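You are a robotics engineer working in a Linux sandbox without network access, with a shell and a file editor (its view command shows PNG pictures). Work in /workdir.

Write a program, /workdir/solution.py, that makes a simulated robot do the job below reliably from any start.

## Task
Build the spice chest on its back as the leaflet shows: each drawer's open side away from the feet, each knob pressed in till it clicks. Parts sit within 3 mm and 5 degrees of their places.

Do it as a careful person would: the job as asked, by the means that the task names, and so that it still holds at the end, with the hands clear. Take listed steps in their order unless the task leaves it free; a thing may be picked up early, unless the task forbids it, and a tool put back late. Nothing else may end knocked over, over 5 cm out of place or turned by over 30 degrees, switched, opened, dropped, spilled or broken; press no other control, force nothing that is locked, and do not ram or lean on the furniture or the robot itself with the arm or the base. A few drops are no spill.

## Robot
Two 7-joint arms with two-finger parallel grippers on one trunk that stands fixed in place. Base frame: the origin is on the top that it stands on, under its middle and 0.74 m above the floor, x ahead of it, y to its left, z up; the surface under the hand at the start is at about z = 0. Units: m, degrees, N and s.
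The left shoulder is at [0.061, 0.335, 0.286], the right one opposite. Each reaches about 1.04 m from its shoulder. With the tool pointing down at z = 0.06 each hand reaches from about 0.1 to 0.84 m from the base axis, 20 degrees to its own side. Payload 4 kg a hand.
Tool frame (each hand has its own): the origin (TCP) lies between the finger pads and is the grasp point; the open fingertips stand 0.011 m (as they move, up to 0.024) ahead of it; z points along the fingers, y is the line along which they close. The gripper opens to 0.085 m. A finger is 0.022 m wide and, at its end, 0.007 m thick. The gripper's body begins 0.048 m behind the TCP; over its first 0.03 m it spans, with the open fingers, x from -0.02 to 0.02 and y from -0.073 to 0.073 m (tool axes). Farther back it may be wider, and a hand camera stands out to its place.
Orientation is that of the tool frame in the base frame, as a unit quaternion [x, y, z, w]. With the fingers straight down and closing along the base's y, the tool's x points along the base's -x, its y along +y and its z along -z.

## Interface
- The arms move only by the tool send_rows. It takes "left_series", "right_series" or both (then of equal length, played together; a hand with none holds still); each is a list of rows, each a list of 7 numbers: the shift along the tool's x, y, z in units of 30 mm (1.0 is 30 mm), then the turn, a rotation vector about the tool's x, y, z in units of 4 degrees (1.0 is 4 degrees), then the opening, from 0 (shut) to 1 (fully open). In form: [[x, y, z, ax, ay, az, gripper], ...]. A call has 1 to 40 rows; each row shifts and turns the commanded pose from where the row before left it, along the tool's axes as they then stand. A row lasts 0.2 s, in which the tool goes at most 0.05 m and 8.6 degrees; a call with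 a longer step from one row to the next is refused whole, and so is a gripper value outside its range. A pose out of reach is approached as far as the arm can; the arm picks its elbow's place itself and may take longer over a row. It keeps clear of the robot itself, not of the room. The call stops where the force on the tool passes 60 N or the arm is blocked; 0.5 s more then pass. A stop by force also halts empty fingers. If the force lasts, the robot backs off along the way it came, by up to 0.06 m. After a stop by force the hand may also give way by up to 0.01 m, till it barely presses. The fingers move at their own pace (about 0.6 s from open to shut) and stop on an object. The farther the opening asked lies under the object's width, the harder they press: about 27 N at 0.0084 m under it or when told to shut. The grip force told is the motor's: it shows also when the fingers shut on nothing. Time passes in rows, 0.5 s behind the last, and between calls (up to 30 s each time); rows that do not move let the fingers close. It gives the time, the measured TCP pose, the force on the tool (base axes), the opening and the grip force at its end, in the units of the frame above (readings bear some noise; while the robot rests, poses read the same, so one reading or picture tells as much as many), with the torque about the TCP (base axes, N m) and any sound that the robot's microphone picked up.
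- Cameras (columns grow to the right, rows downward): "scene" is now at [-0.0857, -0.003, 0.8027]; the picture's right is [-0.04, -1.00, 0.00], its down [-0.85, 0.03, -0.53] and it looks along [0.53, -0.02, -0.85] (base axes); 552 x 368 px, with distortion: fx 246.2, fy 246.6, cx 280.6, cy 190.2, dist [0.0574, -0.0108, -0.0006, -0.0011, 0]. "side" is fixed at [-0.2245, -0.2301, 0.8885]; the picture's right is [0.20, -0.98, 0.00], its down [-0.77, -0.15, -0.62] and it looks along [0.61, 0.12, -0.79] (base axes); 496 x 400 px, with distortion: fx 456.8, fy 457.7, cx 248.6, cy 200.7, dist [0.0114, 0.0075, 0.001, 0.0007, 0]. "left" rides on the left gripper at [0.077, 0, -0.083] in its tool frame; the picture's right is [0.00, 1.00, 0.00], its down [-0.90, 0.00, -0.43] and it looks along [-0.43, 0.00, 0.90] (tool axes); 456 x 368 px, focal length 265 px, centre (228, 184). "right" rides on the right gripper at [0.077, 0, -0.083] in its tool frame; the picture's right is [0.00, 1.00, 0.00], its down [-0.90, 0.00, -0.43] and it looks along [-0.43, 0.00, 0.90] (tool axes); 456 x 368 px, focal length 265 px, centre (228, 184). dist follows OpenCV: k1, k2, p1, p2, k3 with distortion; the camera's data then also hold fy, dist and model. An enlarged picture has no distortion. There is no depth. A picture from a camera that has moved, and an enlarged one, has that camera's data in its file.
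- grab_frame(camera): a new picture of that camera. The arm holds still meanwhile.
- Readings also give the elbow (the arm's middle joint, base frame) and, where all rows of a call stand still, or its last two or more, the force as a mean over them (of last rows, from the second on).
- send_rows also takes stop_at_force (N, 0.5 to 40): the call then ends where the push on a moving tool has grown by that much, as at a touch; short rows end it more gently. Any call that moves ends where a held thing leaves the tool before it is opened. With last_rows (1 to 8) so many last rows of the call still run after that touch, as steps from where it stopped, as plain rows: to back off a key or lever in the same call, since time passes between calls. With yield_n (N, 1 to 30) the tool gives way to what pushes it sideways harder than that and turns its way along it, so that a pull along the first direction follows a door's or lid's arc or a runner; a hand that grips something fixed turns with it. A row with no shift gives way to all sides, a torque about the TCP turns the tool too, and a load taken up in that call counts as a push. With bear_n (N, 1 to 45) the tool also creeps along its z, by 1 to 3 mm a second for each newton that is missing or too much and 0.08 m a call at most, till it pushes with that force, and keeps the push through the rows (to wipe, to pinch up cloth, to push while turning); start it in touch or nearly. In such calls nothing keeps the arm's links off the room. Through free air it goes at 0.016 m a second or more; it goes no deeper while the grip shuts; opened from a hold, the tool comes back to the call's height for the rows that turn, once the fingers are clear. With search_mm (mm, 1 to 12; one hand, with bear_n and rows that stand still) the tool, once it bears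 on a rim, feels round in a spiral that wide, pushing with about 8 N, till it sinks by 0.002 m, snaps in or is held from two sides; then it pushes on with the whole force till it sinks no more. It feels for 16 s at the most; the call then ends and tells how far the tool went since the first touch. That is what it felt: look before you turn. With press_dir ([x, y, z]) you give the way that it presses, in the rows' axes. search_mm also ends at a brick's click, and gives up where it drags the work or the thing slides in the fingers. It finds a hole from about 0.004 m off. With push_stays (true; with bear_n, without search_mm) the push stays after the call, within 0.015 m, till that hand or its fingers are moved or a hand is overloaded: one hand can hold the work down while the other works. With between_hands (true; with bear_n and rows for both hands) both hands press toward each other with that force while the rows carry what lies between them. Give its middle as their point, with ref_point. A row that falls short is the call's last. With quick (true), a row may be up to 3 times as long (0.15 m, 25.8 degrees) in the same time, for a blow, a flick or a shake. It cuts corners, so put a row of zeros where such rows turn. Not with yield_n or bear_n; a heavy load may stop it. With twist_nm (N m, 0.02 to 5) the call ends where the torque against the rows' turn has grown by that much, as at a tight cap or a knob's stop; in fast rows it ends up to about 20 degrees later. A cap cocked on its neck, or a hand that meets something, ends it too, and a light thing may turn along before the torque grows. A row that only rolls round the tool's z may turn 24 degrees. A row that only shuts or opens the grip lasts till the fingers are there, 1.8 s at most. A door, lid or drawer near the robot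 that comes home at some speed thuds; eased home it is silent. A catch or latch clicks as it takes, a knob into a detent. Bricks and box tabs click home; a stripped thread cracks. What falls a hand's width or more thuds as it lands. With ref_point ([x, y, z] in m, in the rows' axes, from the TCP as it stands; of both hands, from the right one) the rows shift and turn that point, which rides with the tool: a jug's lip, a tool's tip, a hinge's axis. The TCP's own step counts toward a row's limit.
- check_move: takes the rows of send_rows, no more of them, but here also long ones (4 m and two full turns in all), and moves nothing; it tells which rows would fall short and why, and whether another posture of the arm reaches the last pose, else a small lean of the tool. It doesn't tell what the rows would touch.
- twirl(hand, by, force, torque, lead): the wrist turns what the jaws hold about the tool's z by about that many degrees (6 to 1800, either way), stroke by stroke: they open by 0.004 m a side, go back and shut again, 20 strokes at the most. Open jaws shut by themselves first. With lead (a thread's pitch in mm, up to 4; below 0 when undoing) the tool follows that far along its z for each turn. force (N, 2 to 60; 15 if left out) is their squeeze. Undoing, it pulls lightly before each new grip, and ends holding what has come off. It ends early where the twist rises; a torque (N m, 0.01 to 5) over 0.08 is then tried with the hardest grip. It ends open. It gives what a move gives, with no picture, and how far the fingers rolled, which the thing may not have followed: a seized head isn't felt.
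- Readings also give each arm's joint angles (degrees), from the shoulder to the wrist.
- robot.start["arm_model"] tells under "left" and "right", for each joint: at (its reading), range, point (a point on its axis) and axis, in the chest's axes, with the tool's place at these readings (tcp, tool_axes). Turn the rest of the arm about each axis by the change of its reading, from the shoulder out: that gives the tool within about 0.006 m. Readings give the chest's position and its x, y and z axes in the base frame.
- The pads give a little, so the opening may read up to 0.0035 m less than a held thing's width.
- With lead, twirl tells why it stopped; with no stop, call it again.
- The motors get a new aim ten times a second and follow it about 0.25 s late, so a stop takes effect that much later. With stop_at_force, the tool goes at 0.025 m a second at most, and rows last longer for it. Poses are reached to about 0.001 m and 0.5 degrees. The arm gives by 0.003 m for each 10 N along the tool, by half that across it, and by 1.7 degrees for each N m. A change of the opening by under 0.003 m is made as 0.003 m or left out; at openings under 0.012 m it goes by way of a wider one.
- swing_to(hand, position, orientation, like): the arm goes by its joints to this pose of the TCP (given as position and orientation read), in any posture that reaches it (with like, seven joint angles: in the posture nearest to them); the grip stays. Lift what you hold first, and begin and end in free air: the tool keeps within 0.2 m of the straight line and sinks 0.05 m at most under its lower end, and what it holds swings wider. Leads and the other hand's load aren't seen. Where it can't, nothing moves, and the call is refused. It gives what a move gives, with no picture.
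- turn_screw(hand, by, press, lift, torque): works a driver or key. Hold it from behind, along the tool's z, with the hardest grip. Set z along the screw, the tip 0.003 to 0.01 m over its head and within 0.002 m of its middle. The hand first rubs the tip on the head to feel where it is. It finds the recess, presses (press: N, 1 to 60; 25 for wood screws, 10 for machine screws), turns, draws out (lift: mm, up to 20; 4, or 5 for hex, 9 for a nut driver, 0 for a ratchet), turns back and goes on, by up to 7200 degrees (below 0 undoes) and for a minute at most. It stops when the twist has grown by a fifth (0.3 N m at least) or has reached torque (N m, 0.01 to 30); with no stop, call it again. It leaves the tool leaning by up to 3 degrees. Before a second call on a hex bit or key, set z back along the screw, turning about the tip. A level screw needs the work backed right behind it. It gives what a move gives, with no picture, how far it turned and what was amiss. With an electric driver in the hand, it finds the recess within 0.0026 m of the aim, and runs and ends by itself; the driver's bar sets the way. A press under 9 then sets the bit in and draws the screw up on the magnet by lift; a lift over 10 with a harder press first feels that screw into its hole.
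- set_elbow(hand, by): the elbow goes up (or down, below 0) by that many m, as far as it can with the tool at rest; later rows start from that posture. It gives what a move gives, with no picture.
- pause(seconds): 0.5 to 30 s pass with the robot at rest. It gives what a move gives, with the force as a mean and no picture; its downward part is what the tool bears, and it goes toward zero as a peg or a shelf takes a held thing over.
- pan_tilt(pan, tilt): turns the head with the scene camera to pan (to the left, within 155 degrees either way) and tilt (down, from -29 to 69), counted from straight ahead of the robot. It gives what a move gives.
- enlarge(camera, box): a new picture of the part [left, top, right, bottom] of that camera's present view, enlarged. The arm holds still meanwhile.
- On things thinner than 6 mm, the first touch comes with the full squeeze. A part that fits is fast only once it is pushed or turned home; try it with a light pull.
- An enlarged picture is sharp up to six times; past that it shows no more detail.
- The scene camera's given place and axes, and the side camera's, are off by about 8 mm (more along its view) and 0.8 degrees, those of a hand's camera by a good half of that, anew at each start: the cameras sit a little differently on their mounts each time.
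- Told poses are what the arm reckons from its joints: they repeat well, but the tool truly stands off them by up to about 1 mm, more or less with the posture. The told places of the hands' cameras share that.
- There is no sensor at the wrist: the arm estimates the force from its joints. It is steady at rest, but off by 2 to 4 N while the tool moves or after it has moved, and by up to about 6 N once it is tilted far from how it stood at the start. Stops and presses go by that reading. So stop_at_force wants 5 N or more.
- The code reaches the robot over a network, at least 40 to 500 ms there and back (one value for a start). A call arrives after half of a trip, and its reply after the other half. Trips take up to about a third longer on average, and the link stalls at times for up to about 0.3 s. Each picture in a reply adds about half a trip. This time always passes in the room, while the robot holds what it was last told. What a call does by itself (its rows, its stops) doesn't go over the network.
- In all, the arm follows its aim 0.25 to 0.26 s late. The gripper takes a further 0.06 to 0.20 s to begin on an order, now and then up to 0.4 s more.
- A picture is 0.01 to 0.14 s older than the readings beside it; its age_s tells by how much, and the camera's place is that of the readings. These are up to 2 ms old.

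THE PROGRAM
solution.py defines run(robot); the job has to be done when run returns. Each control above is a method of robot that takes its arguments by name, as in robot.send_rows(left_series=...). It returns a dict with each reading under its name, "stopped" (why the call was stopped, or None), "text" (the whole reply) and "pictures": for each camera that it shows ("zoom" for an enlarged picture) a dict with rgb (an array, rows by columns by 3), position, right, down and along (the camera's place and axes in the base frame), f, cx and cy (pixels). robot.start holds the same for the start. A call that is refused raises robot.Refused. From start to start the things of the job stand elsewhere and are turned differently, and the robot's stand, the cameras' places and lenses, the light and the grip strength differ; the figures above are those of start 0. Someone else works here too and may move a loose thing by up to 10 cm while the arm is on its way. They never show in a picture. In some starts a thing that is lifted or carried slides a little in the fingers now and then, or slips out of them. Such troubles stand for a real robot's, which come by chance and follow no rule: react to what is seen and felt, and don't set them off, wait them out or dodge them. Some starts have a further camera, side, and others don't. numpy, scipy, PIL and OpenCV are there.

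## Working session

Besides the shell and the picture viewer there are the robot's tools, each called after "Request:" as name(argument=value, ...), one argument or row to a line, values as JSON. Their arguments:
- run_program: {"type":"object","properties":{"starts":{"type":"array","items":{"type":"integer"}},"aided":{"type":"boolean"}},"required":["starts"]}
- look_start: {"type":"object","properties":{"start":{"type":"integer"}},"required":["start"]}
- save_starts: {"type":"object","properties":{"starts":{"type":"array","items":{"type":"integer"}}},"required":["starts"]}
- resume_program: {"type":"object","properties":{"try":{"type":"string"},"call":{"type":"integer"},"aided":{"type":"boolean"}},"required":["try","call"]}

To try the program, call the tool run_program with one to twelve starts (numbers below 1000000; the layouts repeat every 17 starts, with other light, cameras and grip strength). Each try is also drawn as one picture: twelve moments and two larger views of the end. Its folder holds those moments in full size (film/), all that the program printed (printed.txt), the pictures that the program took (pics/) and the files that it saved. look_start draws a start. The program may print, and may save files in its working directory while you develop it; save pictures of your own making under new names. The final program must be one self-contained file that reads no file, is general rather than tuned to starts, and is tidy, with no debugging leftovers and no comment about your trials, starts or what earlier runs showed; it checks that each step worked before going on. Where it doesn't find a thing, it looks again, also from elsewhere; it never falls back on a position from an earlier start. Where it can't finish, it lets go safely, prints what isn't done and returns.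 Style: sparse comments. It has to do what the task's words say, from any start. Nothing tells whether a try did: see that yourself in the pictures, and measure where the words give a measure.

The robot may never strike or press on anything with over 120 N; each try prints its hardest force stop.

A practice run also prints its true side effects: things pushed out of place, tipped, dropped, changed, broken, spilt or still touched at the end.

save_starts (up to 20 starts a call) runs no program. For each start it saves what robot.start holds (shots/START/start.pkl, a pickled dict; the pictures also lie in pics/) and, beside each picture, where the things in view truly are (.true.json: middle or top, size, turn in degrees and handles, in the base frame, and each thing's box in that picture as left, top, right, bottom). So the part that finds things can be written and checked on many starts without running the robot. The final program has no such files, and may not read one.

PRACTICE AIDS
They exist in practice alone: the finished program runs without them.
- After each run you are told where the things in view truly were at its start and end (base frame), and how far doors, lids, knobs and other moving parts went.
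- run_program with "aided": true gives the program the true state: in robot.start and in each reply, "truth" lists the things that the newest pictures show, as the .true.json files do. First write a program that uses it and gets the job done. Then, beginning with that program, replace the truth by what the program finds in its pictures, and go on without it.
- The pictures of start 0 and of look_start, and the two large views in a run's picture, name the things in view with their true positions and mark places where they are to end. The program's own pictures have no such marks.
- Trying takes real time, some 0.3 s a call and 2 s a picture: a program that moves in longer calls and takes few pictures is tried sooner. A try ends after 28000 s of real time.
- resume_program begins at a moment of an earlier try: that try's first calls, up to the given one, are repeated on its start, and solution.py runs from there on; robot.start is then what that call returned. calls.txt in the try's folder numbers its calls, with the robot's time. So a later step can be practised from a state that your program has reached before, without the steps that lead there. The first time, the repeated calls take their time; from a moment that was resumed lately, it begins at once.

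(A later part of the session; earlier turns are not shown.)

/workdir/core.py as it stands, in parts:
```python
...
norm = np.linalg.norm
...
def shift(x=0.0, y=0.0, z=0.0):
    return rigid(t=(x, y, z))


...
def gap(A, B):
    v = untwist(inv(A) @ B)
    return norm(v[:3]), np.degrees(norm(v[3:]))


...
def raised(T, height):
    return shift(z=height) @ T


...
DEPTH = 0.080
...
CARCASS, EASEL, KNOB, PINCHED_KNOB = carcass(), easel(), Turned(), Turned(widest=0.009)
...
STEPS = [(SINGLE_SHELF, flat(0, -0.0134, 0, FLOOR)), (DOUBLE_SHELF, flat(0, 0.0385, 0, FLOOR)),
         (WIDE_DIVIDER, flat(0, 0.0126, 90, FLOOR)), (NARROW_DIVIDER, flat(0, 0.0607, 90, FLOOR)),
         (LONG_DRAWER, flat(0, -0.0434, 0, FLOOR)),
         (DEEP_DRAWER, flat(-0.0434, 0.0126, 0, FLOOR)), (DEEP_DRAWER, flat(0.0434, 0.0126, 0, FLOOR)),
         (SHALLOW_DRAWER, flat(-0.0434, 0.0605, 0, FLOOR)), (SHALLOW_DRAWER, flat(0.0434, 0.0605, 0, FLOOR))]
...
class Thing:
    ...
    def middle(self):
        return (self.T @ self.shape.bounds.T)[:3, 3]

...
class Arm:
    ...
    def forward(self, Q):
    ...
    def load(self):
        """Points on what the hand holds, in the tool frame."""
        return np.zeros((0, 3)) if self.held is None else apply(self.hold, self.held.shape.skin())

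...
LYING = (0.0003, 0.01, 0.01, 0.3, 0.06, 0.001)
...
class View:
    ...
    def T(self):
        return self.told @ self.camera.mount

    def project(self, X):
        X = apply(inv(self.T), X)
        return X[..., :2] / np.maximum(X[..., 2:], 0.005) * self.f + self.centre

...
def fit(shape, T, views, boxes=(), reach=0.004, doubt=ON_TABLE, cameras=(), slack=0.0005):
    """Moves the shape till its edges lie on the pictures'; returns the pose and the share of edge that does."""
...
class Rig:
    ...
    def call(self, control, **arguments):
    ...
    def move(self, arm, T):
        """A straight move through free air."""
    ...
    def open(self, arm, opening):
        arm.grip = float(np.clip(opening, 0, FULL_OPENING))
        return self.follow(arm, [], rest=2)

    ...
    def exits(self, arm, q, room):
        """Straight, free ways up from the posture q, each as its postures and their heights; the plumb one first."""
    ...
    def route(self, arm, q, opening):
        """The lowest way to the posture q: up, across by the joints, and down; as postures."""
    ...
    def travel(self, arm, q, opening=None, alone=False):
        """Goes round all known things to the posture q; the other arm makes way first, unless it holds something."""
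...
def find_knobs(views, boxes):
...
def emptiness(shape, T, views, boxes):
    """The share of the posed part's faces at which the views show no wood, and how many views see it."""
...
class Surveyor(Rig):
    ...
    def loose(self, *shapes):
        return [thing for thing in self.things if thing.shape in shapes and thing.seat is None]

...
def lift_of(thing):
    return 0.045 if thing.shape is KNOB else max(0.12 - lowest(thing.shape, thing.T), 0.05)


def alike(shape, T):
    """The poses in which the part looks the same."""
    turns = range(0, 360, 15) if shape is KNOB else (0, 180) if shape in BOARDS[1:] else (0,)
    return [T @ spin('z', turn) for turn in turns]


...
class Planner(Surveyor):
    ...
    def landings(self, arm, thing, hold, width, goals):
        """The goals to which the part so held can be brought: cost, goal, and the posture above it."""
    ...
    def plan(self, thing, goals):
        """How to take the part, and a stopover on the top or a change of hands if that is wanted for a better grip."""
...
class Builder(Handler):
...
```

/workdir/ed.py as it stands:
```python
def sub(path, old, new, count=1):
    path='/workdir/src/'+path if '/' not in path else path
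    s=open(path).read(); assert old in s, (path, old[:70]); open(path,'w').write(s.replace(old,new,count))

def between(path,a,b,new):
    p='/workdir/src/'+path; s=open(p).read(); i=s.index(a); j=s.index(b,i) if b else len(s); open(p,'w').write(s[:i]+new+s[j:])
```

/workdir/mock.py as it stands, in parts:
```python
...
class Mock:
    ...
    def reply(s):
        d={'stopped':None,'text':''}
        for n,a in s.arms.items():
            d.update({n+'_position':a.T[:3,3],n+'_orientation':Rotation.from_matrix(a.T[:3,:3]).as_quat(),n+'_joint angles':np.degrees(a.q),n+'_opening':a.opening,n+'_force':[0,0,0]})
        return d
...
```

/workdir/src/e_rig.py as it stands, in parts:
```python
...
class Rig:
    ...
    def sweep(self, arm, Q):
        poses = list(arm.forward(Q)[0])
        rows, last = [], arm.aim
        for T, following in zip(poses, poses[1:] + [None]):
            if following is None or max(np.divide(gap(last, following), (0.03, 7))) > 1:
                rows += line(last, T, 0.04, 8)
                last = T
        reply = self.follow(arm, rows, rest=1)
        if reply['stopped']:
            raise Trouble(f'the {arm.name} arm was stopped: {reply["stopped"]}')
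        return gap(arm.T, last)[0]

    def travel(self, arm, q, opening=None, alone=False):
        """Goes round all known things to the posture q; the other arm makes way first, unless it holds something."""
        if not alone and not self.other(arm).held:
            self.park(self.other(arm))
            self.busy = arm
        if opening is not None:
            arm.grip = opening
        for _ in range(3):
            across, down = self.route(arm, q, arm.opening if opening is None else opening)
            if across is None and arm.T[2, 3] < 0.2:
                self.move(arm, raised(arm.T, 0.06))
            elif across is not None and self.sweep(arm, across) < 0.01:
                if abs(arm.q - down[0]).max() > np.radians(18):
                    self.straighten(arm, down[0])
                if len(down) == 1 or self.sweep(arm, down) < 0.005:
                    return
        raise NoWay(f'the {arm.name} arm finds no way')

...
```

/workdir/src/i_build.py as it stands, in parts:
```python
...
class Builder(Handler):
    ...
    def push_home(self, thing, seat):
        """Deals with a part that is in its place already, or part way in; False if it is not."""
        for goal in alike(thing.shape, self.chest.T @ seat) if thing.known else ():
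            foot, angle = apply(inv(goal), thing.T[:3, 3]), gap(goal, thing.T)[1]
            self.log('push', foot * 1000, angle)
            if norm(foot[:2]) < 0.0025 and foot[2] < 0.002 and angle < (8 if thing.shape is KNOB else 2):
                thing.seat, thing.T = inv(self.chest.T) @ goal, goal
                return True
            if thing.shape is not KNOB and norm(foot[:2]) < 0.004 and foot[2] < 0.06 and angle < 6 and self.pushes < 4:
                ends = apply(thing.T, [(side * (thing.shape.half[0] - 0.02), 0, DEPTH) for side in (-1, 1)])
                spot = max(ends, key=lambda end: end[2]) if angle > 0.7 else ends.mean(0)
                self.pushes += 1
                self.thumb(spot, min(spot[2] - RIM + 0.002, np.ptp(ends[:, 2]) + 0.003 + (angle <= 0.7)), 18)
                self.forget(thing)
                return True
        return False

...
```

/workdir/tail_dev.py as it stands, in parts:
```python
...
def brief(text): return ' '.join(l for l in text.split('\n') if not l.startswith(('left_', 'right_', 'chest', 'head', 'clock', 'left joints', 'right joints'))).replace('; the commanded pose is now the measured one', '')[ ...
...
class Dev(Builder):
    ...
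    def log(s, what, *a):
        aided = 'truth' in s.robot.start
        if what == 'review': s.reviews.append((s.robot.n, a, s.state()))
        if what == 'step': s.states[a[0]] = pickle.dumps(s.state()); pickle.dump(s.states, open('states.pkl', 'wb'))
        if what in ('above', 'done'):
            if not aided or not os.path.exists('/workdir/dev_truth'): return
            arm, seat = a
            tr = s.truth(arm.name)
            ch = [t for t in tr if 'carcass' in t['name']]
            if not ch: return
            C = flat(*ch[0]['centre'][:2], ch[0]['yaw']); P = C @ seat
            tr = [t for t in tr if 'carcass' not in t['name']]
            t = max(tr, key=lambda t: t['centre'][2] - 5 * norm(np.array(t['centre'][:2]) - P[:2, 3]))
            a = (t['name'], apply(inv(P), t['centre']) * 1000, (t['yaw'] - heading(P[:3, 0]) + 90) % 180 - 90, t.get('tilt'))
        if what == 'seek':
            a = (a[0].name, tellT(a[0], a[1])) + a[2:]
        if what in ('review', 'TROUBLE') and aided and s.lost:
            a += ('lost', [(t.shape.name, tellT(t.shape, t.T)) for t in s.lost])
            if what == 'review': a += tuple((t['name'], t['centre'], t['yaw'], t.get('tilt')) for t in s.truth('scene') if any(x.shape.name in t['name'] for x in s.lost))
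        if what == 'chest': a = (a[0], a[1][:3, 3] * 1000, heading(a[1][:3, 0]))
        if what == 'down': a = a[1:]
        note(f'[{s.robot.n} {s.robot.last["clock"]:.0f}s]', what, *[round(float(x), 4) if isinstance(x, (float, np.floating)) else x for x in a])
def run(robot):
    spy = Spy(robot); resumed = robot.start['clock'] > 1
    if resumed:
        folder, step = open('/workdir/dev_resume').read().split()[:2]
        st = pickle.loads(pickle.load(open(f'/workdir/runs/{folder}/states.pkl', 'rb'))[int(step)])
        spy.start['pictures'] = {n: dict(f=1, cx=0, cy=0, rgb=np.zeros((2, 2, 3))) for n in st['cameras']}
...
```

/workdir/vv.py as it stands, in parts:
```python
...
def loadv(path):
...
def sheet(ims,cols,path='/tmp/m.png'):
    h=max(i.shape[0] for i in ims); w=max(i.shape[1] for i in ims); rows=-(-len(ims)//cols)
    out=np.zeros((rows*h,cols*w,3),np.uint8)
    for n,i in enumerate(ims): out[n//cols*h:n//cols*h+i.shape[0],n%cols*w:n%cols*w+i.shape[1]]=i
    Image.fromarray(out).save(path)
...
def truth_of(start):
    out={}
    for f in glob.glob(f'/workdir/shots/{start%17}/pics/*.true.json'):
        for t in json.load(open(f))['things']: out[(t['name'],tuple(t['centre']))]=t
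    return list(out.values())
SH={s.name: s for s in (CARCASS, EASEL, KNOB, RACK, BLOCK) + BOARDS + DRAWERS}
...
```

```bash
cd /workdir; ./br.sh 021_start4 | head -80; ./br.sh 021_start2 | head -60
```

```text
== 021_start4
184/3 hold 2 0.7701 [-0.54 -0.23 -5.34  0.    0.73  0.1 ] 0.5741
323/8 chest 0.6712 [296.76 229.98   0.03] -89.996
334/9 plan knob right 6.5 0.5 stopover 
339/9 sight 0.0 0.0 [0. 0. 0. 0. 0. 0.]
339/9 TROUBLE a knob is not where it was lost [('knob', ([177.0, 312.0, 9.0], 11, 79))]
357/9 hold 1 1.0 [ 0.99  0.52  5.06 -0.16 -1.75 -0.  ] 0.3696
374/10 plan knob left 4.0 1.0 stopover 
378/10 sight 0.0 1.0 [0. 0. 0. 0. 0. 0.]
378/10 TROUBLE a knob is not where it was lost [('knob', ([177.0, 312.0, 9.0], 11, 79)), ('knob', ([298.0, 45.0, 9.0], -49, 79))]
380/10 plan knob left 4.0 1.0 stopover 
385/10 sight 0.0 1.0 [0. 0. 0. 0. 0. 0.]
385/10 TROUBLE a knob is not where it was lost [('knob', ([177.0, 312.0, 9.0], 11, 79)), ('knob', ([298.0, 45.0, 9.0], -49, 79)), ('knob', ([486.0, 246.0, 9.0], 17, 
387/10 plan knob left 5.2856 1.0 stopover 
392/10 sight 0.0 0.0 [0. 0. 0. 0. 0. 0.]
392/10 TROUBLE a knob is not where it was lost [('knob', ([177.0, 312.0, 9.0], 11, 79)), ('knob', ([298.0, 45.0, 9.0], -49, 79)), ('knob', ([486.0, 246.0, 9.0], 17, 
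394/10 plan knob left 4.0 1.0 stopover 
399/10 sight 1.0 0.0 [-2.08 13.71  7.1  -1.52  1.94  0.38]
399/10 plan knob left 4.0 1.0 stopover 
431/10 hold 1 1.0 [ 0.42  0.09  4.52 -1.44 -2.08 -0.04] 0.3967
438/10 down -2.1972 [3.6 3.6 0. ]
484/12 sight 0.0 1.0 [0. 0. 0. 0. 0. 0.]
484/12 TROUBLE a knob is not where it was lost [('knob', ([177.0, 312.0, 9.0], 11, 79)), ('knob', ([298.0, 45.0, 9.0], -49, 79)), ('knob', ([486.0, 246.0, 9.0], 17, 
506/12 review [ 0.52 -0.09  0.01] knob lost [('knob', ([177.0, 312.0, 9.0], 11, 79)), ('knob', ([298.0, 45.0, 9.0], -49, 79)), ('knob', ([486.0, 246.0, 9.0], 17, 80
506/12 seek knob ([628.0, 55.0, 160.0], -62, 52) 0.3862 0.4945 2.0 [26.58 26.29 26.26 25.49 25.46 25.27]
522/12 review [0.44 0.44 0.01] knob lost [('knob', ([177.0, 312.0, 9.0], 11, 79)), ('knob', ([298.0, 45.0, 9.0], -49, 79)), ('knob', ([486.0, 246.0, 9.0], 17, 80)),
581/14 plan knob right 5.3333 1.0 stopover 
588/14 sight 0.0 0.4118 [0. 0. 0. 0. 0. 0.]
588/14 TROUBLE a knob is not where it was lost [('knob', ([105.0, -416.0, 9.0], -111, 78))]
604/14 review [ 0.11 -0.42  0.01] knob lost [('knob', ([105.0, -416.0, 9.0], -111, 78))] ('turned walnut knob', [0.357, 0.273, 0.093], -30.0, 0) ('turned walnut kno
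604/14 seek knob ([84.0, -299.0, 94.0], 28, 89) 0.2073 1.0 0.1471 [0. 0. 0. 0. 0. 0.]
624/14 review [ 0.52 -0.4   0.02] knob lost [('knob', ([105.0, -416.0, 9.0], -111, 78))] ('turned walnut knob', [0.357, 0.273, 0.093], -30.0, 0) ('turned walnut kno
624/14 seek knob ([638.0, -531.0, 192.0], 173, 19) 0.3764 0.0129 1.8235 [255.1   55.35  55.09   0.     0.     0.  ]
638/14 review [ 0.24 -0.4   0.02] knob lost [('knob', ([105.0, -416.0, 9.0], -111, 78))] ('turned walnut knob', [0.357, 0.273, 0.093], -30.0, 0) ('turned walnut kno
638/14 seek knob ([401.0, -492.0, 91.0], -174, 21) 0.3585 0.514 3.4118 [11.08  0.    0.    0.    0.    0.  ]
654/14 plan knob right 5.3333 0.15 stopover 
REFUSED swing_to it found no way there; nothing moved
658/14 sight 0.0 0.0 [0. 0. 0. 0. 0. 0.]
658/14 TROUBLE a knob is not where it was lost [('knob', ([105.0, -416.0, 9.0], -111, 78)), ('knob', ([177.0, 312.0, 9.0], 13, 77))]
684/14 review [0.18 0.31 0.01] knob lost [('knob', ([105.0, -416.0, 9.0], -111, 78)), ('knob', ([177.0, 312.0, 9.0], 13, 77))] ('turned walnut knob', [0.357, 0.273,
684/14 plan knob right 5.3333 0.15 stopover 
692/14 sight 0.0 0.0 [0. 0. 0. 0. 0. 0.]
692/14 TROUBLE a knob is not where it was lost [('knob', ([177.0, 312.0, 9.0], 2, 79))]
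718/14 review [0.18 0.31 0.01] knob lost [('knob', ([177.0, 312.0, 9.0], 2, 79))] ('turned walnut knob', [0.357, 0.273, 0.093], -30.0, 0) ('turned walnut knob', [0.
718/14 plan knob right 5.3333 0.15 stopover 
726/14 sight 0.0 0.0 [0. 0. 0. 0. 0. 0.]
726/14 TROUBLE a knob is not where it was lost [('knob', ([177.0, 313.0, 9.0], 1, 79))]
752/14 review [0.18 0.31 0.01] knob lost [('knob', ([177.0, 313.0, 9.0], 1, 79))] ('turned walnut knob', [0.357, 0.273, 0.093], -30.0, 0) ('turned walnut knob', [0.
752/14 plan knob right 5.3333 0.15 stopover 
760/14 sight 0.0 0.0 [0. 0. 0. 0. 0. 0.]
760/14 TROUBLE a knob is not where it was lost [('knob', ([176.0, 313.0, 9.0], 7, 78))]
786/14 review [0.18 0.31 0.01] knob lost [('knob', ([176.0, 313.0, 9.0], 7, 78))] ('turned walnut knob', [0.357, 0.273, 0.093], -30.0, 0) ('turned walnut knob', [0.
786/14 plan knob right 5.3333 0.15 stopover 
794/14 sight 0.0 0.0 [0. 0. 0. 0. 0. 0.]
794/14 TROUBLE a knob is not where it was lost [('knob', ([176.0, 312.0, 9.0], 1, 79))]
820/14 review [0.18 0.31 0.01] knob lost [('knob', ([176.0, 312.0, 9.0], 1, 79))] ('turned walnut knob', [0.357, 0.273, 0.093], -30.0, 0) ('turned walnut knob', [0.
820/14 plan knob right 5.3333 0.15 stopover 
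828/14 sight 0.0 0.0 [0. 0. 0. 0. 0. 0.]
828/14 TROUBLE a knob is not where it was lost [('knob', ([176.0, 313.0, 9.0], 3, 79))]
854/14 review [0.18 0.31 0.01] knob lost [('knob', ([176.0, 313.0, 9.0], 3, 79))] ('turned walnut knob', [0.357, 0.273, 0.093], -30.0, 0) ('turned walnut knob', [0.
854/14 plan knob right 5.3333 0.15 stopover 
REFUSED swing_to it found no way there; nothing moved
861/14 sight 0.0 0.0 [0. 0. 0. 0. 0. 0.]
861/14 TROUBLE a knob is not where it was lost [('knob', ([177.0, 312.0, 9.0], 3, 78))]
886/14 review [0.18 0.31 0.01] knob lost [('knob', ([177.0, 312.0, 9.0], 3, 78))] ('turned walnut knob', [0.357, 0.273, 0.093], -30.0, 0) ('turned walnut knob', [0.
886/14 plan knob right 5.3333 0.15 stopover 
894/14 sight 0.0 0.0 [0. 0. 0. 0. 0. 0.]
894/14 TROUBLE a knob is not where it was lost [('knob', ([177.0, 313.0, 9.0], 5, 79))]
920/14 review [0.18 0.31 0.01] knob lost [('knob', ([177.0, 313.0, 9.0], 5, 79))] ('turned walnut knob', [0.357, 0.273, 0.093], -30.0, 0) ('turned walnut knob', [0.
920/14 plan knob right 5.3333 0.15 stopover 
REFUSED swing_to it found no way there; nothing moved
927/14 sight 0.0 0.0 [0. 0. 0. 0. 0. 0.]
927/14 TROUBLE a knob is not where it was lost [('knob', ([176.0, 312.0, 9.0], 4, 78))]
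Traceback (most recent call last):
  File "solution.py", line 2307, in run
    b.build()
  File "solution.py", line 2226, in build
    self.finish(0)
  File "solution.py", line 2259, in finish
    def finish(s, first, last=None): return super().finish(first, int(setting('dev_last', 99)))
== 021_start2
64/0 TROUBLE a single groove shelf slipped out of the left hand lost [('single groove shelf', ([434.0, 498.0, 122.0], -82, 0))]
80/0 review [0.43 0.5  0.12] single groove shelf lost [('single groove shelf', ([434.0, 498.0, 122.0], -82, 0))] ('single groove shelf', [0.435, 0.498, 0.046], -8
80/0 seek single groove shelf ([435.0, 499.0, 45.0], -82, 0) 0.8705 0.0 3.5294 [1290.18 1288.15 1269.36 1262.58 1261.23 1251.61]
160/2 hold 2 0.7764 [-2.3  -0.01 -4.67 -0.    0.9  -0.02] 0.5391
  call 188 send_rows heard: thud stopped in row 5 (left hand): the held thing left the tool
188/3 TROUBLE a narrow divider slipped out of the left hand lost [('narrow divider', ([395.0, 417.0, 197.0], 86, 2))]
203/3 review [0.4  0.42 0.2 ] narrow divider lost [('narrow divider', ([395.0, 417.0, 197.0], 86, 2))] ('narrow divider', [0.442, 0.512, 0.024], -24.0, 90)
203/3 seek narrow divider ([442.0, 514.0, 24.0], 156, 90) 0.8941 0.0 5.0 [1344.93 1344.76 1342.39 1325.49 1320.99 1319.15]
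203/3 plan narrow divider left 6.3239 1.0 stopover 
327/6 TROUBLE a deep drawer slipped out of the right hand lost [('deep drawer', ([411.0, 114.0, 134.0], 93, 0))]
347/6 review [0.41 0.11 0.13] deep drawer lost [('deep drawer', ([411.0, 114.0, 134.0], 93, 0))] ('deep drawer box', [0.41, 0.023, 0.039], -122.0, 90) ('deep drawe
347/6 seek deep drawer ([411.0, 24.0, 38.0], -71, 90) 0.7673 0.0 5.0 [1343.73 1308.01 1286.35 1272.19 1234.6  1233.32]
347/6 plan deep drawer left 5.35 1.0 stopover 
385/6 home 0.7752 [-0.15  0.15 -1.81 -0.01 -0.35  0.18]
439/9 plan knob right 4.0 1.0 stopover 
483/10 plan knob left 4.0 1.0 stopover 
530/11 plan knob left 5.3333 1.0 stopover 
REFUSED swing_to it found no way there; nothing moved
620/13 TROUBLE the right arm finds no way
691/13 review [0.12 0.43 0.02] knob lost [('knob', ([118.0, 434.0, 20.0], 74, 61))] ('turned walnut knob', [0.157, 0.543, 0.008], 94.0, 78) ('turned walnut knob', [
Traceback (most recent call last):
  File "solution.py", line 2307, in run
    b.build()
  File "solution.py", line 2226, in build
    self.finish(0)
  File "solution.py", line 2259, in finish
    def finish(s, first, last=None): return super().finish(first, int(setting('dev_last', 99)))
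  File "solution.py", line 2232, in finish
    self.install(shape, seat)
  File "solution.py", line 2214, in install
    self.hunt(shape, lambda: self.loose(shape) and not (self.lost and self.missing(shape)))
  File "solution.py", line 1549, in hunt
    self.review(lead, shape)
  File "solution.py", line 1518, in review
    self.seek(KNOB, views, centre)
  File "solution.py", line 1483, in seek
    poses, scores = search(shape, views, self.things, centre, guesses)
  File "solution.py", line 1272, in search
    votes = sum(each.patches[v, u] * seen for each in clues for _, v, u, _, seen in [each.look_up(inv(each.view.T)[None], spots)])[0]
TypeError: 'int' object is not subscriptable
last [691 1658s] review [0.12 0.43 0.02] knob lost [('knob', ([118.0, 434.0, 20.0], 7
```

```bash
cd /workdir; cat > t_knobs.py <<'E'
from vv import *
np.set_printoptions(suppress=True,precision=1,linewidth=200)
ims=[]
for folder in sys.argv[1:]:
    start=int(folder.split('start')[1]); d,cams,views=loadv('runs/'+folder)
    st=pickle.loads(pickle.load(open(f'runs/{folder}/states.pkl','rb'))[0])
    things=[]
    for nm,dd in st['things']:
        t=Thing(SH[nm],dd['T']); things.append(t)
    true=np.array([t['centre'] for t in truth_of(start) if t['name'].endswith('knob')])
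    boxes=[b for t in things if t.shape is not KNOB for b in t.boxes()]
    vs=[v for v in views if v.tag<=st['n']][2:19]
    print(folder,len(true),'state',[round(float(norm(true[:,:2]-t.middle[:2],axis=1).min()*1000)) for t in things if t.shape is KNOB])
    for i,v in enumerate(vs):
        for k in find_knobs([v],boxes):
            e=norm(true[:,:2]-k.middle[:2],axis=1).min()
            em=emptiness(KNOB,k.T,[v],boxes)[0]; sh=fit(KNOB,k.T,[v],boxes,0.001,LYING)[1]
            if e>0.015:
                print('  false',i,v.camera.name,k.middle*1000,round(e*1000),round(em,2),round(sh,2),round(v.f/norm(v.T[:3,3]-k.middle)))
                u=v.project(k.middle[None])[0].astype(int); im=np.pad(v.rgb,((40,40),(40,40),(0,0)))[u[1]:u[1]+80,u[0]:u[0]+80]
                ims.append(cv2.resize(im,None,fx=2.5,fy=2.5))
    got=find_knobs(vs,boxes); print(' all',sorted(round(float(norm(true[:,:2]-t.middle[:2],axis=1).min()*1000)) for t in got))
if ims: sheet(ims,6)
E
OPENBLAS_NUM_THREADS=1 python3 t_knobs.py 021_start2 021_start4 021_start7 021_start8 020_start0 020_start3 020_start5 020_start6
```

```text
021_start2 6 state [1, 1, 1, 3, 1, 1]
 all [1, 1, 1, 1, 1, 3]
021_start4 6 state [1, 2, 16, 1, 1, 2, 1, 529, 294, 205]
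  false 1 scene [436.5 460.1   8.8] 15 0.01 0.93 397
  false 1 scene [521.4 -88.4   6.9] 529 0.17 0.81 411
  false 1 scene [486.4 246.3   8.6] 205 0.0 0.56 413
  false 3 scene [437.1 460.5   9. ] 16 0.0 0.98 565
  false 14 left [306.   43.2   8.9] 299 0.0 0.61 475
  false 15 left [297.9  44.5   9.4] 294 0.0 0.6 599
 all [1, 1, 1, 1, 2, 2, 16, 205, 294, 529]
021_start7 6 state [1, 0, 1, 1, 1, 1]
 all [0, 1, 1, 1, 1, 1]
021_start8 6 state [1, 0, 1, 0, 1, 1, 211]
  false 8 right [523.9 -78.1   8.6] 211 0.01 0.61 574
 all [0, 0, 1, 1, 1, 1, 211]
020_start0 6 state [2, 1, 1, 1, 1, 1]
 all [1, 1, 1, 1, 1, 2]
020_start3 6 state [1, 1, 1, 1, 1, 1]
 all [1, 1, 1, 1, 1, 1]
020_start5 6 state [1, 4, 3, 3]
 all [1, 3, 3, 4]
020_start6 6 state [2, 3, 3, 2, 1, 1]
 all [1, 1, 2, 2, 3, 3]
```

View /tmp/m.png

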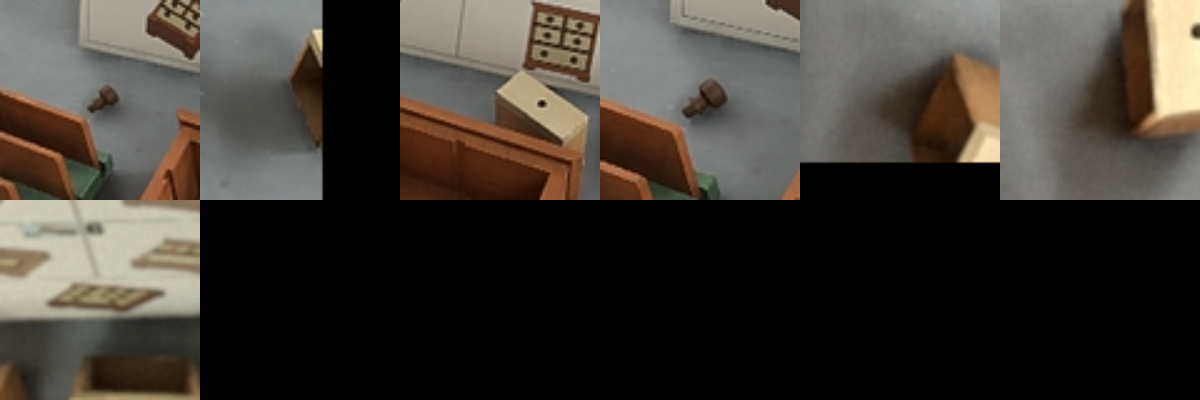

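```bash
cd /workdir; grep -n "step 13" runs/021_start2/log.txt; sed -n '/step 13/,$p' runs/021_start2/log.txt | cut -c1-220 | head -30; sed -n '600,640p' runs/021_start2/calls.txt | cut -c1-160; cat t_route.py mock.py
```

```text
496:[605 1510s] step 13
[605 1510s] step 13
[605 1510s] push [ -7.27 293.39 -91.11] 133.092
[605 1510s] push [ 68.91 285.28 -91.11] 122.3871
[605 1510s] push [140.4  257.72 -91.11] 112.2411
[605 1510s] push [202.32 212.6  -91.11] 102.855
[605 1510s] push [250.45 153.   -91.11] 94.4855
[605 1510s] push [281.51  82.96 -91.11] 87.4499
[605 1510s] push [293.39   7.27 -91.11] 82.1109
[605 1510s] push [285.28 -68.91 -91.11] 78.8278
[605 1510s] push [ 257.72 -140.4   -91.11] 77.8688
[605 1510s] push [ 212.6  -202.32  -91.11] 79.3205
[605 1510s] push [ 153.   -250.45  -91.11] 83.0533
[605 1510s] push [  82.96 -281.51  -91.11] 88.7722
[605 1510s] push [   7.27 -293.39  -91.11] 96.1111
[605 1510s] push [ -68.91 -285.28  -91.11] 104.7139
[605 1510s] push [-140.4  -257.72  -91.11] 114.2755
[605 1510s] push [-202.32 -212.6   -91.11] 124.5515
[605 1510s] push [-250.45 -153.    -91.11] 135.3508
[605 1510s] push [-281.51  -82.96  -91.11] 146.5246
[605 1510s] push [-293.39   -7.27  -91.11] 157.9544
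[605 1510s] push [-285.28   68.91  -91.11] 169.5419
[605 1510s] push [-257.72  140.4   -91.11] 178.7986
[605 1510s] push [-212.6   202.32  -91.11] 167.1473
[605 1510s] push [-153.    250.45  -91.11] 155.5849
[605 1510s] push [-82.96 281.51 -91.11] 144.1993
[605 1510s] plan knob right 0.0 1.0  
REFUSED swing_to it found no way there; nothing moved
[613 1546s] sight 1.0 0.0 [ 0.02  1.56 -0.59  0.07  0.09 -0.08]
[614 1548s] near 0 [ 0.2  0.3 -0.1] [-0.16 -0.21 -0.18]
[616 1552s] grip 0.0192 0.02 [ 0.73 -0.33  0.01 -0.16 -0.21 -0.18]
600 1501.1 s send_rows
601 1502.4 s send_rows
602 1503.7 s send_rows
603 1508.2 s send_rows
604 1509.9 s send_rows
605 1510.3 s grab_frame
606 1518.7 s send_rows
607 1521.6 s swing_to
608 1530.8 s send_rows
609 1539.7 s send_rows
610 1541.6 s send_rows
611 1544.6 s send_rows
612 1545.7 s send_rows
613 1546.1 s enlarge
614 1547.8 s send_rows
615 1550.5 s send_rows
616 1552.2 s send_rows
617 1553.9 s send_rows
618 1557.9 s send_rows
619 1559.5 s send_rows
620 1561.0 s send_rows
621 1562.3 s send_rows
622 1564.2 s send_rows
623 1565.5 s send_rows
624 1567.0 s send_rows
625 1568.9 s send_rows
626 1570.4 s send_rows
627 1571.9 s send_rows
628 1573.8 s send_rows
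629 1575.3 s send_rows
630 1576.7 s send_rows
631 1585.6 s send_rows
632 1587.5 s send_rows
633 1589.0 s send_rows
634 1591.7 s send_rows
635 1592.7 s send_rows
636 1593.8 s send_rows
637 1594.9 s send_rows
638 1596.0 s send_rows
639 1597.1 s send_rows
640 1598.6 s send_rows
from t_plan import *
def go(s,m,th,goals):
    out=''
    for _ in range(3):
        try:
            (arm,g,q),stop=s.plan(th,goals)
            s.travel(arm,q,g.opening); T=th.T@g.T; s.move(arm,T); s.open(arm,g.width); arm.held,arm.hold=th,g.hold; s.move(arm,raised(T,lift_of(th.shape)))
            L=s.landings(arm,th,g.hold,g.width,goals if stop is None else [stop]); s.travel(arm,L[0][2]); s.move(arm,raised(L[0][1]@inv(g.hold),.002)); arm.held=None; th.T=L[0][1]; th.relaid=True
            s.move(arm,raised(arm.T,.06))
            out+=f"{arm.name[0]}{g.cost:.0f}{'' if arm.caution==1 else '!'}"
            if stop is None: return th.shape.name[:2]+':'+out
        except (Trouble,IndexError) as e:
            for a in s.arms: a.held=None
            return f"{th.shape.name[:2]}:{out}FAIL{th.middle[:2].round(3)}({e})"
    return 'LOOP'
def test(st,shuffle=None):
    m,s=world(st); out=[]; t0=time.time()
    if shuffle: shuffle(s)
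    s.unknown=[Box.between((0.1, -0.8, 0), (1.2, 0.9, 0.28))]
    for arm in s.arms: s.move(arm, raised(arm.T, max(0.36 - arm.T[2, 3], 0)))
    for arm in s.arms: s.park(arm)
    s.unknown=[]
    steps=STEPS+[(KNOB,seat@shift(x,0,DEPTH+.016)) for shape,seat in STEPS for x in shape.holes]
    for shape,seat in steps:
        if not s.loose(shape): continue
        th=min(s.loose(shape),key=lambda t:norm(t.middle-s.chest.middle)); out.append(go(s,m,th,alike(shape,s.chest.T@seat))); th.seat=seat; th.T=s.chest.T@seat
    print(st,*out,round(time.time()-t0),'s rows',m.rows,flush=True)
if __name__=='__main__':
    for st in map(int,sys.argv[1:]): test(st)
"""Kinematic stand-in: follows rows with min-norm IK; no pictures."""
from core import *
import pickle
class Mock:
    class Refused(Exception): pass
    def __init__(s, start):
        s.start=pickle.load(open(f'/workdir/shots/{start}/start.pkl','rb')); s.arms={n:Arm(n,s.start) for n in ('left','right')}
        for a in s.arms.values(): a.T=a.forward(a.q[None])[0][0]
        s.rows=0; s.swings=0
    def reply(s):
        d={'stopped':None,'text':''}
        for n,a in s.arms.items():
            d.update({n+'_position':a.T[:3,3],n+'_orientation':Rotation.from_matrix(a.T[:3,:3]).as_quat(),n+'_joint angles':np.degrees(a.q),n+'_opening':a.opening,n+'_force':[0,0,0]})
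        return d
    def send_rows(s,**k):
        for n,a in s.arms.items():
            for r in k.get(n+'_series',[]):
                assert norm(r[:3])*.03<=.05 and norm(r[3:6])*4<=8.6
                a.T=a.T@twist(np.r_[np.array(r[:3])*.03,np.radians(np.array(r[3:6])*4)]); a.q=a.solve([a.T],seed=a.q)[0][0]; a.opening=r[6]*.085; s.rows+=1
        return s.reply()
    def swing_to(s,hand,position,orientation,like):
        s.arms[hand].q=np.radians(like); s.swings+=1; return s.reply()
    def pause(s,**k): return s.reply()
    pan_tilt=pause
```

Request:
look_start(
  start=2,
)

```text
clock: 0.0
left_position: [0.4066, 0.422, 0.2932]
left_orientation: [0.0, 1.0, 0.002, 0.001]
left_force: [0.0, 0.0, 0.0]
left_torque: [0.0, 0.0, 0.0]
left_opening: 0.0852
left_finger_force: 0.0
left_joint angles: [48.0, 22.7, 87.1, 102.0, -23.2, 77.7, -136.0]
left_elbow: [0.181, 0.212, 0.6712]
right_position: [0.3759, 0.0051, 0.3252]
right_orientation: [-0.001, 1.0, 0.0, 0.0]
right_force: [0.0, 0.0, 0.0]
right_torque: [0.0, 0.0, 0.0]
right_opening: 0.0852
right_finger_force: 0.1
right_joint angles: [46.4, 20.8, -0.3, 77.4, 0.1, 81.8, 133.4]
right_elbow: [0.1669, -0.2262, 0.679]
chest position: [-0.0002, -0.0001, 0.2857]
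chest axes: [[1.0, -0.0002, 0.0], [0.0002, 1.0, 0.0], [0.0, 0.0, 1.0]]
head pan, tilt: [22.6, 59.6]
pictures: runs/022_start2/pics/000_scene.png, runs/022_start2/pics/000_right.png, runs/022_start2/pics/000_left.png, runs/022_start2/pics/000_side.png
```

```bash
cd /workdir; cat t_plan.py | head -40; cat > t_state.py <<'E'
from vv import *
from mock import Mock
np.set_printoptions(suppress=True,precision=2,linewidth=200)
def world(folder,step):
    start=int(folder.split('start')[1]); m=Mock(start%17); s=Builder(m)
    st=pickle.loads(pickle.load(open(f'runs/{folder}/states.pkl','rb'))[step])
    for nm,dd in st['things']:
        t=Thing(SH[nm],dd['T']); t.__dict__.update(dd); s.things.append(t)
    s.easel,s.chest=s.things[:2]; s.ground=st['ground']; s.log=lambda *a:None
    for arm in s.arms:
        a=m.arms[arm.name]; a.q=arm.parking.copy(); a.T=a.forward(a.q[None])[0][0]
    s.call('pause'); s.unknown=[]
    for arm in s.arms: arm.aim=arm.T
    return m,s
SEATS=STEPS+[(KNOB,seat@shift(x,0,DEPTH+.016)) for shape,seat in STEPS for x in shape.holes]
if __name__=='__main__':
    m,s=world(sys.argv[1],int(sys.argv[2])); shape,seat=SEATS[int(sys.argv[2])]
    print([(t.shape.name[:6],t.middle*1000) for t in s.things if t.seat is None])
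    th=min(s.loose(shape),key=lambda t:norm(t.middle-s.chest.middle)); goals=alike(shape,s.chest.T@seat)
    s.busy=s.arms[0]
    way=s.plan(th,goals); arm,g,q=way[:3]; print(arm.name,g.cost,np.degrees(q),th.middle)
    s.travel(arm,q,g.opening); T=th.T@g.T; s.move(arm,T); s.open(arm,g.width); arm.held,arm.hold=th,g.hold; s.move(arm,raised(T,lift_of(th)))
    print(np.degrees(arm.q),arm.T[:3,3],arm.T[:3,2])
    room=lambda Q,margin=0.0: s.room(arm,Q,arm.opening,load=arm.load(),parked=False,margin=margin)
    print([(len(Q),h[-1].round(2)) for Q,h in s.exits(arm,arm.q,room)], room(arm.q[None]))
    L=s.landings(arm,th,g.hold,g.width,goals); print([(round(c,2),np.degrees(q).round()) for c,_,q in L[:4]])
    for c,_,q in L[:4]:
        t0=time.time(); print(s.route(arm,q,arm.opening)[0] is not None,time.time()-t0)
E
OPENBLAS_NUM_THREADS=1 python3 t_state.py 021_start2 13
```

```text
from mock import *
from vv import truth_of
import time,sys
def world(st):
    m=Mock(st); s=Planner(m); truth=truth_of(st); rng=np.random.default_rng(st)
    v=View(m.start['pictures']['scene'],s.cameras['scene'],np.zeros((0,4)))
    E,_=find_easel(v); s.things=[Thing(EASEL,levelled(E))] if E is not None else []; s.unknown=[]
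    seen=set()
    for t in truth:
        T=flat(*t['centre'][:2],t['yaw']); n=t['name']
        if 'carcass' in n: s.chest=Thing(CARCASS,T); s.things.append(s.chest)
        elif 'turned' in n: s.things.append(Thing(KNOB,shift(*apply(spin('z',t['yaw']+51),(-0.009,0,0)))@lying(*t['centre'][:2],t['yaw']+51)))
        for sh in BOARDS+DRAWERS:
            if n.startswith(sh.name): s.things.append(Thing(sh,raised(T,FLOOR*(sh in BOARDS))))
        if 'single' in n: s.things.append(Thing(RACK,T))
    [setattr(t,'known',True) for t in s.things]; c=np.vstack([b.corners() for b in s.boxes()]+[a.base for a in s.arms]); s.ground=cv2.convexHull(c[c[:,2]<.01,:2].astype(np.float32))
    return m,s
def show(s,th,goals):
    t0=time.time()
    try:
        (arm,g,q),stop=s.plan(th,goals); s.busy=arm
        return f"{th.shape.name[:2]}:{arm.name[0]}{g.cost:.1f}{'' if stop is None else '*'}{'' if arm.caution==1 else '!'+str(arm.caution)}"
    except Trouble as e: return f"{th.shape.name[:2]}:FAIL{th.middle[:2].round(2)}"
if __name__=='__main__':
  for st in map(int,sys.argv[1:]):
    m,s=world(st); out=[]; t0=time.time()
    for shape,seat in STEPS:
        th=s.loose(shape)[0]; out.append(show(s,th,alike(shape,s.chest.T@seat))); th.seat=seat; th.T=s.chest.T@seat
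    for shape,seat in STEPS:
        for x in shape.holes:
            if not s.loose(KNOB): continue
            th=min(s.loose(KNOB),key=lambda t:norm(t.middle-s.chest.middle)); k=seat@shift(x,0,DEPTH+.016); out.append(show(s,th,alike(KNOB,s.chest.T@k))); th.seat=k; th.T=s.chest.T@k
    print(st,*out,round(time.time()-t0),'s',flush=True)
[('leafle', array([605.29, 235.08, 130.97])), ('carcas', array([206.47, 160.54,  46.81])), ('knob b', array([226.27, 495.07,   9.9 ])), ('rack', array([434.63, 498.18,   9.68])), ('knob', array([157.01, 544.06,   8.8 ])), ('knob', array([105.79, 512.18,   8.72]))]
right 0.0 [ 70.09  66.28   0.    59.01 -63.66  43.22 100.23] [0.11 0.51 0.01]
[ 74.39  69.45   3.    49.87 -61.37  44.88  91.56] [0.12 0.5  0.07] [-0.43  0.6  -0.67]
[(26, np.float64(0.38)), (40, np.float64(0.4)), (21, np.float64(0.3)), (13, np.float64(0.21)), (15, np.float64(0.23)), (9, np.float64(0.16)), (7, np.float64(0.14)), (40, np.float64(0.52))] [0.03]
[(np.float64(0.19), array([ 67.,  56.,   0.,  43., -21., 102., -46.])), (np.float64(0.23), array([ 65.,  50.,   0.,  56., -25.,  91., -54.])), (np.float64(0.26), array([ 63.,  44.,   0.,  68., -29.,  80., -63.])), (np.float64(0.29), array([ 62.,  39.,   0.,  79., -32.,  69., -72.]))]
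True 0.7505128383636475
True 0.7640652656555176
True 0.2855257987976074
True 0.26238584518432617
```

View /workdir/runs/022_start2/pics/000_scene.png

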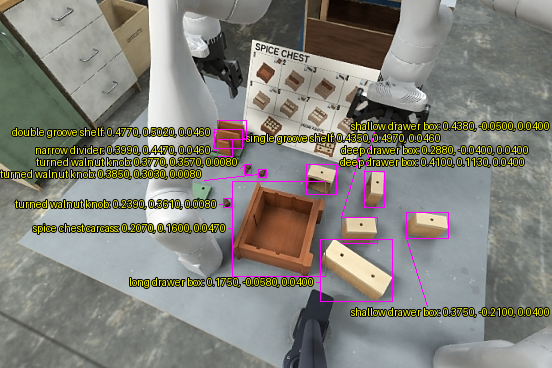

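```bash
cd /workdir; python3 - <<'E'
from ed import *
sub('src/e_rig.py',"""            if across is None and arm.T[2, 3] < 0.2:""","""            self.log('route', arm, across is not None, q)
            if across is None and arm.T[2, 3] < 0.2:""")
sub('src/e_rig.py',"""        return gap(arm.T, last)[0]""","""        self.log('swept', arm, gap(arm.T, last), Q[-1], reply['text'])
        return gap(arm.T, last)[0]""")
sub('src/i_build.py',"""            self.log('push', foot * 1000, angle)
""","")
sub('tail_dev.py',"""        if what == 'down': a = a[1:]""","""        if what == 'down': a = a[1:]
        if what == 'route':
            if a[1]: return
            a = (a[0].name, 'NONE', np.degrees(a[0].q).round(), np.degrees(a[2]).round(), a[0].T[:3, 3], s.room(a[0], a[0].q[None], a[0].opening, load=a[0].load(), parked=False))
        if what == 'swept':
            if a[1][0] < 0.005 and abs(a[0].q - a[2]).max() < 0.3: return
            a = (a[0].name, np.round(a[1], 3), np.degrees(a[0].q).round(), np.degrees(a[2]).round(), brief(a[3]))""")
E
./build.sh tail_dev.py; echo "021_start2 13" > dev_resume; echo 14 > dev_last
```

```text
Traceback (most recent call last):
  File "<stdin>", line 8, in <module>
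  File "/workdir/ed.py", line 3, in sub
    s=open(path).read(); assert old in s, (path, old[:70]); open(path,'w').write(s.replace(old,new,count))
      ~~~~^^^^^^
FileNotFoundError: [Errno 2] No such file or directory: '/workdir/src/tail_dev.py'
```

Request:
resume_program(
  try="021_start2",
  call=605,
  aided=true,
)

```text
start 2: the program ran to its end; ended at 1626 s after 42 calls; force stops 0; side effects: none; picture: runs/023_start2/film.png
truly, at the start (base frame, m): spice chest carcass middle [0.207, 0.16, 0.047], turned 7.0 degrees; single groove shelf middle [0.435, 0.497, 0.046], turned -82.0 degrees; double groove shelf middle [0.477, 0.502, 0.046], turned -82.0 degrees; wide divider middle [0.387, 0.536, 0.046], turned -82.0 degrees; narrow divider middle [0.399, 0.447, 0.046], turned -82.0 degrees; long drawer box middle [0.175, -0.058, 0.04], turned -104.0 degrees; deep drawer box middle [0.41, 0.113, 0.04], turned 93.0 degrees; deep drawer box middle [0.288, -0.04, 0.04], turned -69.0 degrees; shallow drawer box middle [0.438, -0.05, 0.04], turned 11.0 degrees; shallow drawer box middle [0.375, -0.21, 0.04], turned -78.0 degrees; turned walnut knob middle [0.157, 0.543, 0.008], turned 94.0 degrees; turned walnut knob middle [0.239, 0.361, 0.008], turned -5.0 degrees; turned walnut knob middle [0.385, 0.303, 0.008], turned -56.0 degrees; turned walnut knob middle [0.105, 0.511, 0.008], turned 74.0 degrees; turned walnut knob middle [0.122, 0.423, 0.008], turned -37.0 degrees; turned walnut knob middle [0.377, 0.357, 0.008], turned 131.0 degrees
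truly, at the end (base frame, m): spice chest carcass middle [0.207, 0.16, 0.047], turned 7.0 degrees; single groove shelf middle [0.209, 0.147, 0.046], turned 7.0 degrees; double groove shelf middle [0.202, 0.198, 0.046], turned 7.0 degrees; wide divider middle [0.206, 0.173, 0.046], turned 97.0 degrees; narrow divider middle [0.199, 0.22, 0.046], turned -83.0 degrees; long drawer box middle [0.213, 0.117, 0.046], turned 7.0 degrees; deep drawer box middle [0.249, 0.178, 0.046], turned 7.0 degrees; deep drawer box middle [0.163, 0.167, 0.046], turned 7.0 degrees; shallow drawer box middle [0.157, 0.215, 0.046], turned 7.0 degrees; shallow drawer box middle [0.242, 0.226, 0.046], turned 8.0 degrees; turned walnut knob middle [0.157, 0.543, 0.008], turned 94.0 degrees; turned walnut knob middle [0.169, 0.112, 0.093], turned -82.0 degrees; turned walnut knob middle [0.256, 0.123, 0.093], turned 37.0 degrees; turned walnut knob middle [0.157, 0.215, 0.093], turned 7.0 degrees; turned walnut knob middle [0.163, 0.167, 0.093], turned -68.0 degrees; turned walnut knob middle [0.249, 0.178, 0.093], turned -54.0 degrees
clock 1626.0 calls 647 pictures 4
```

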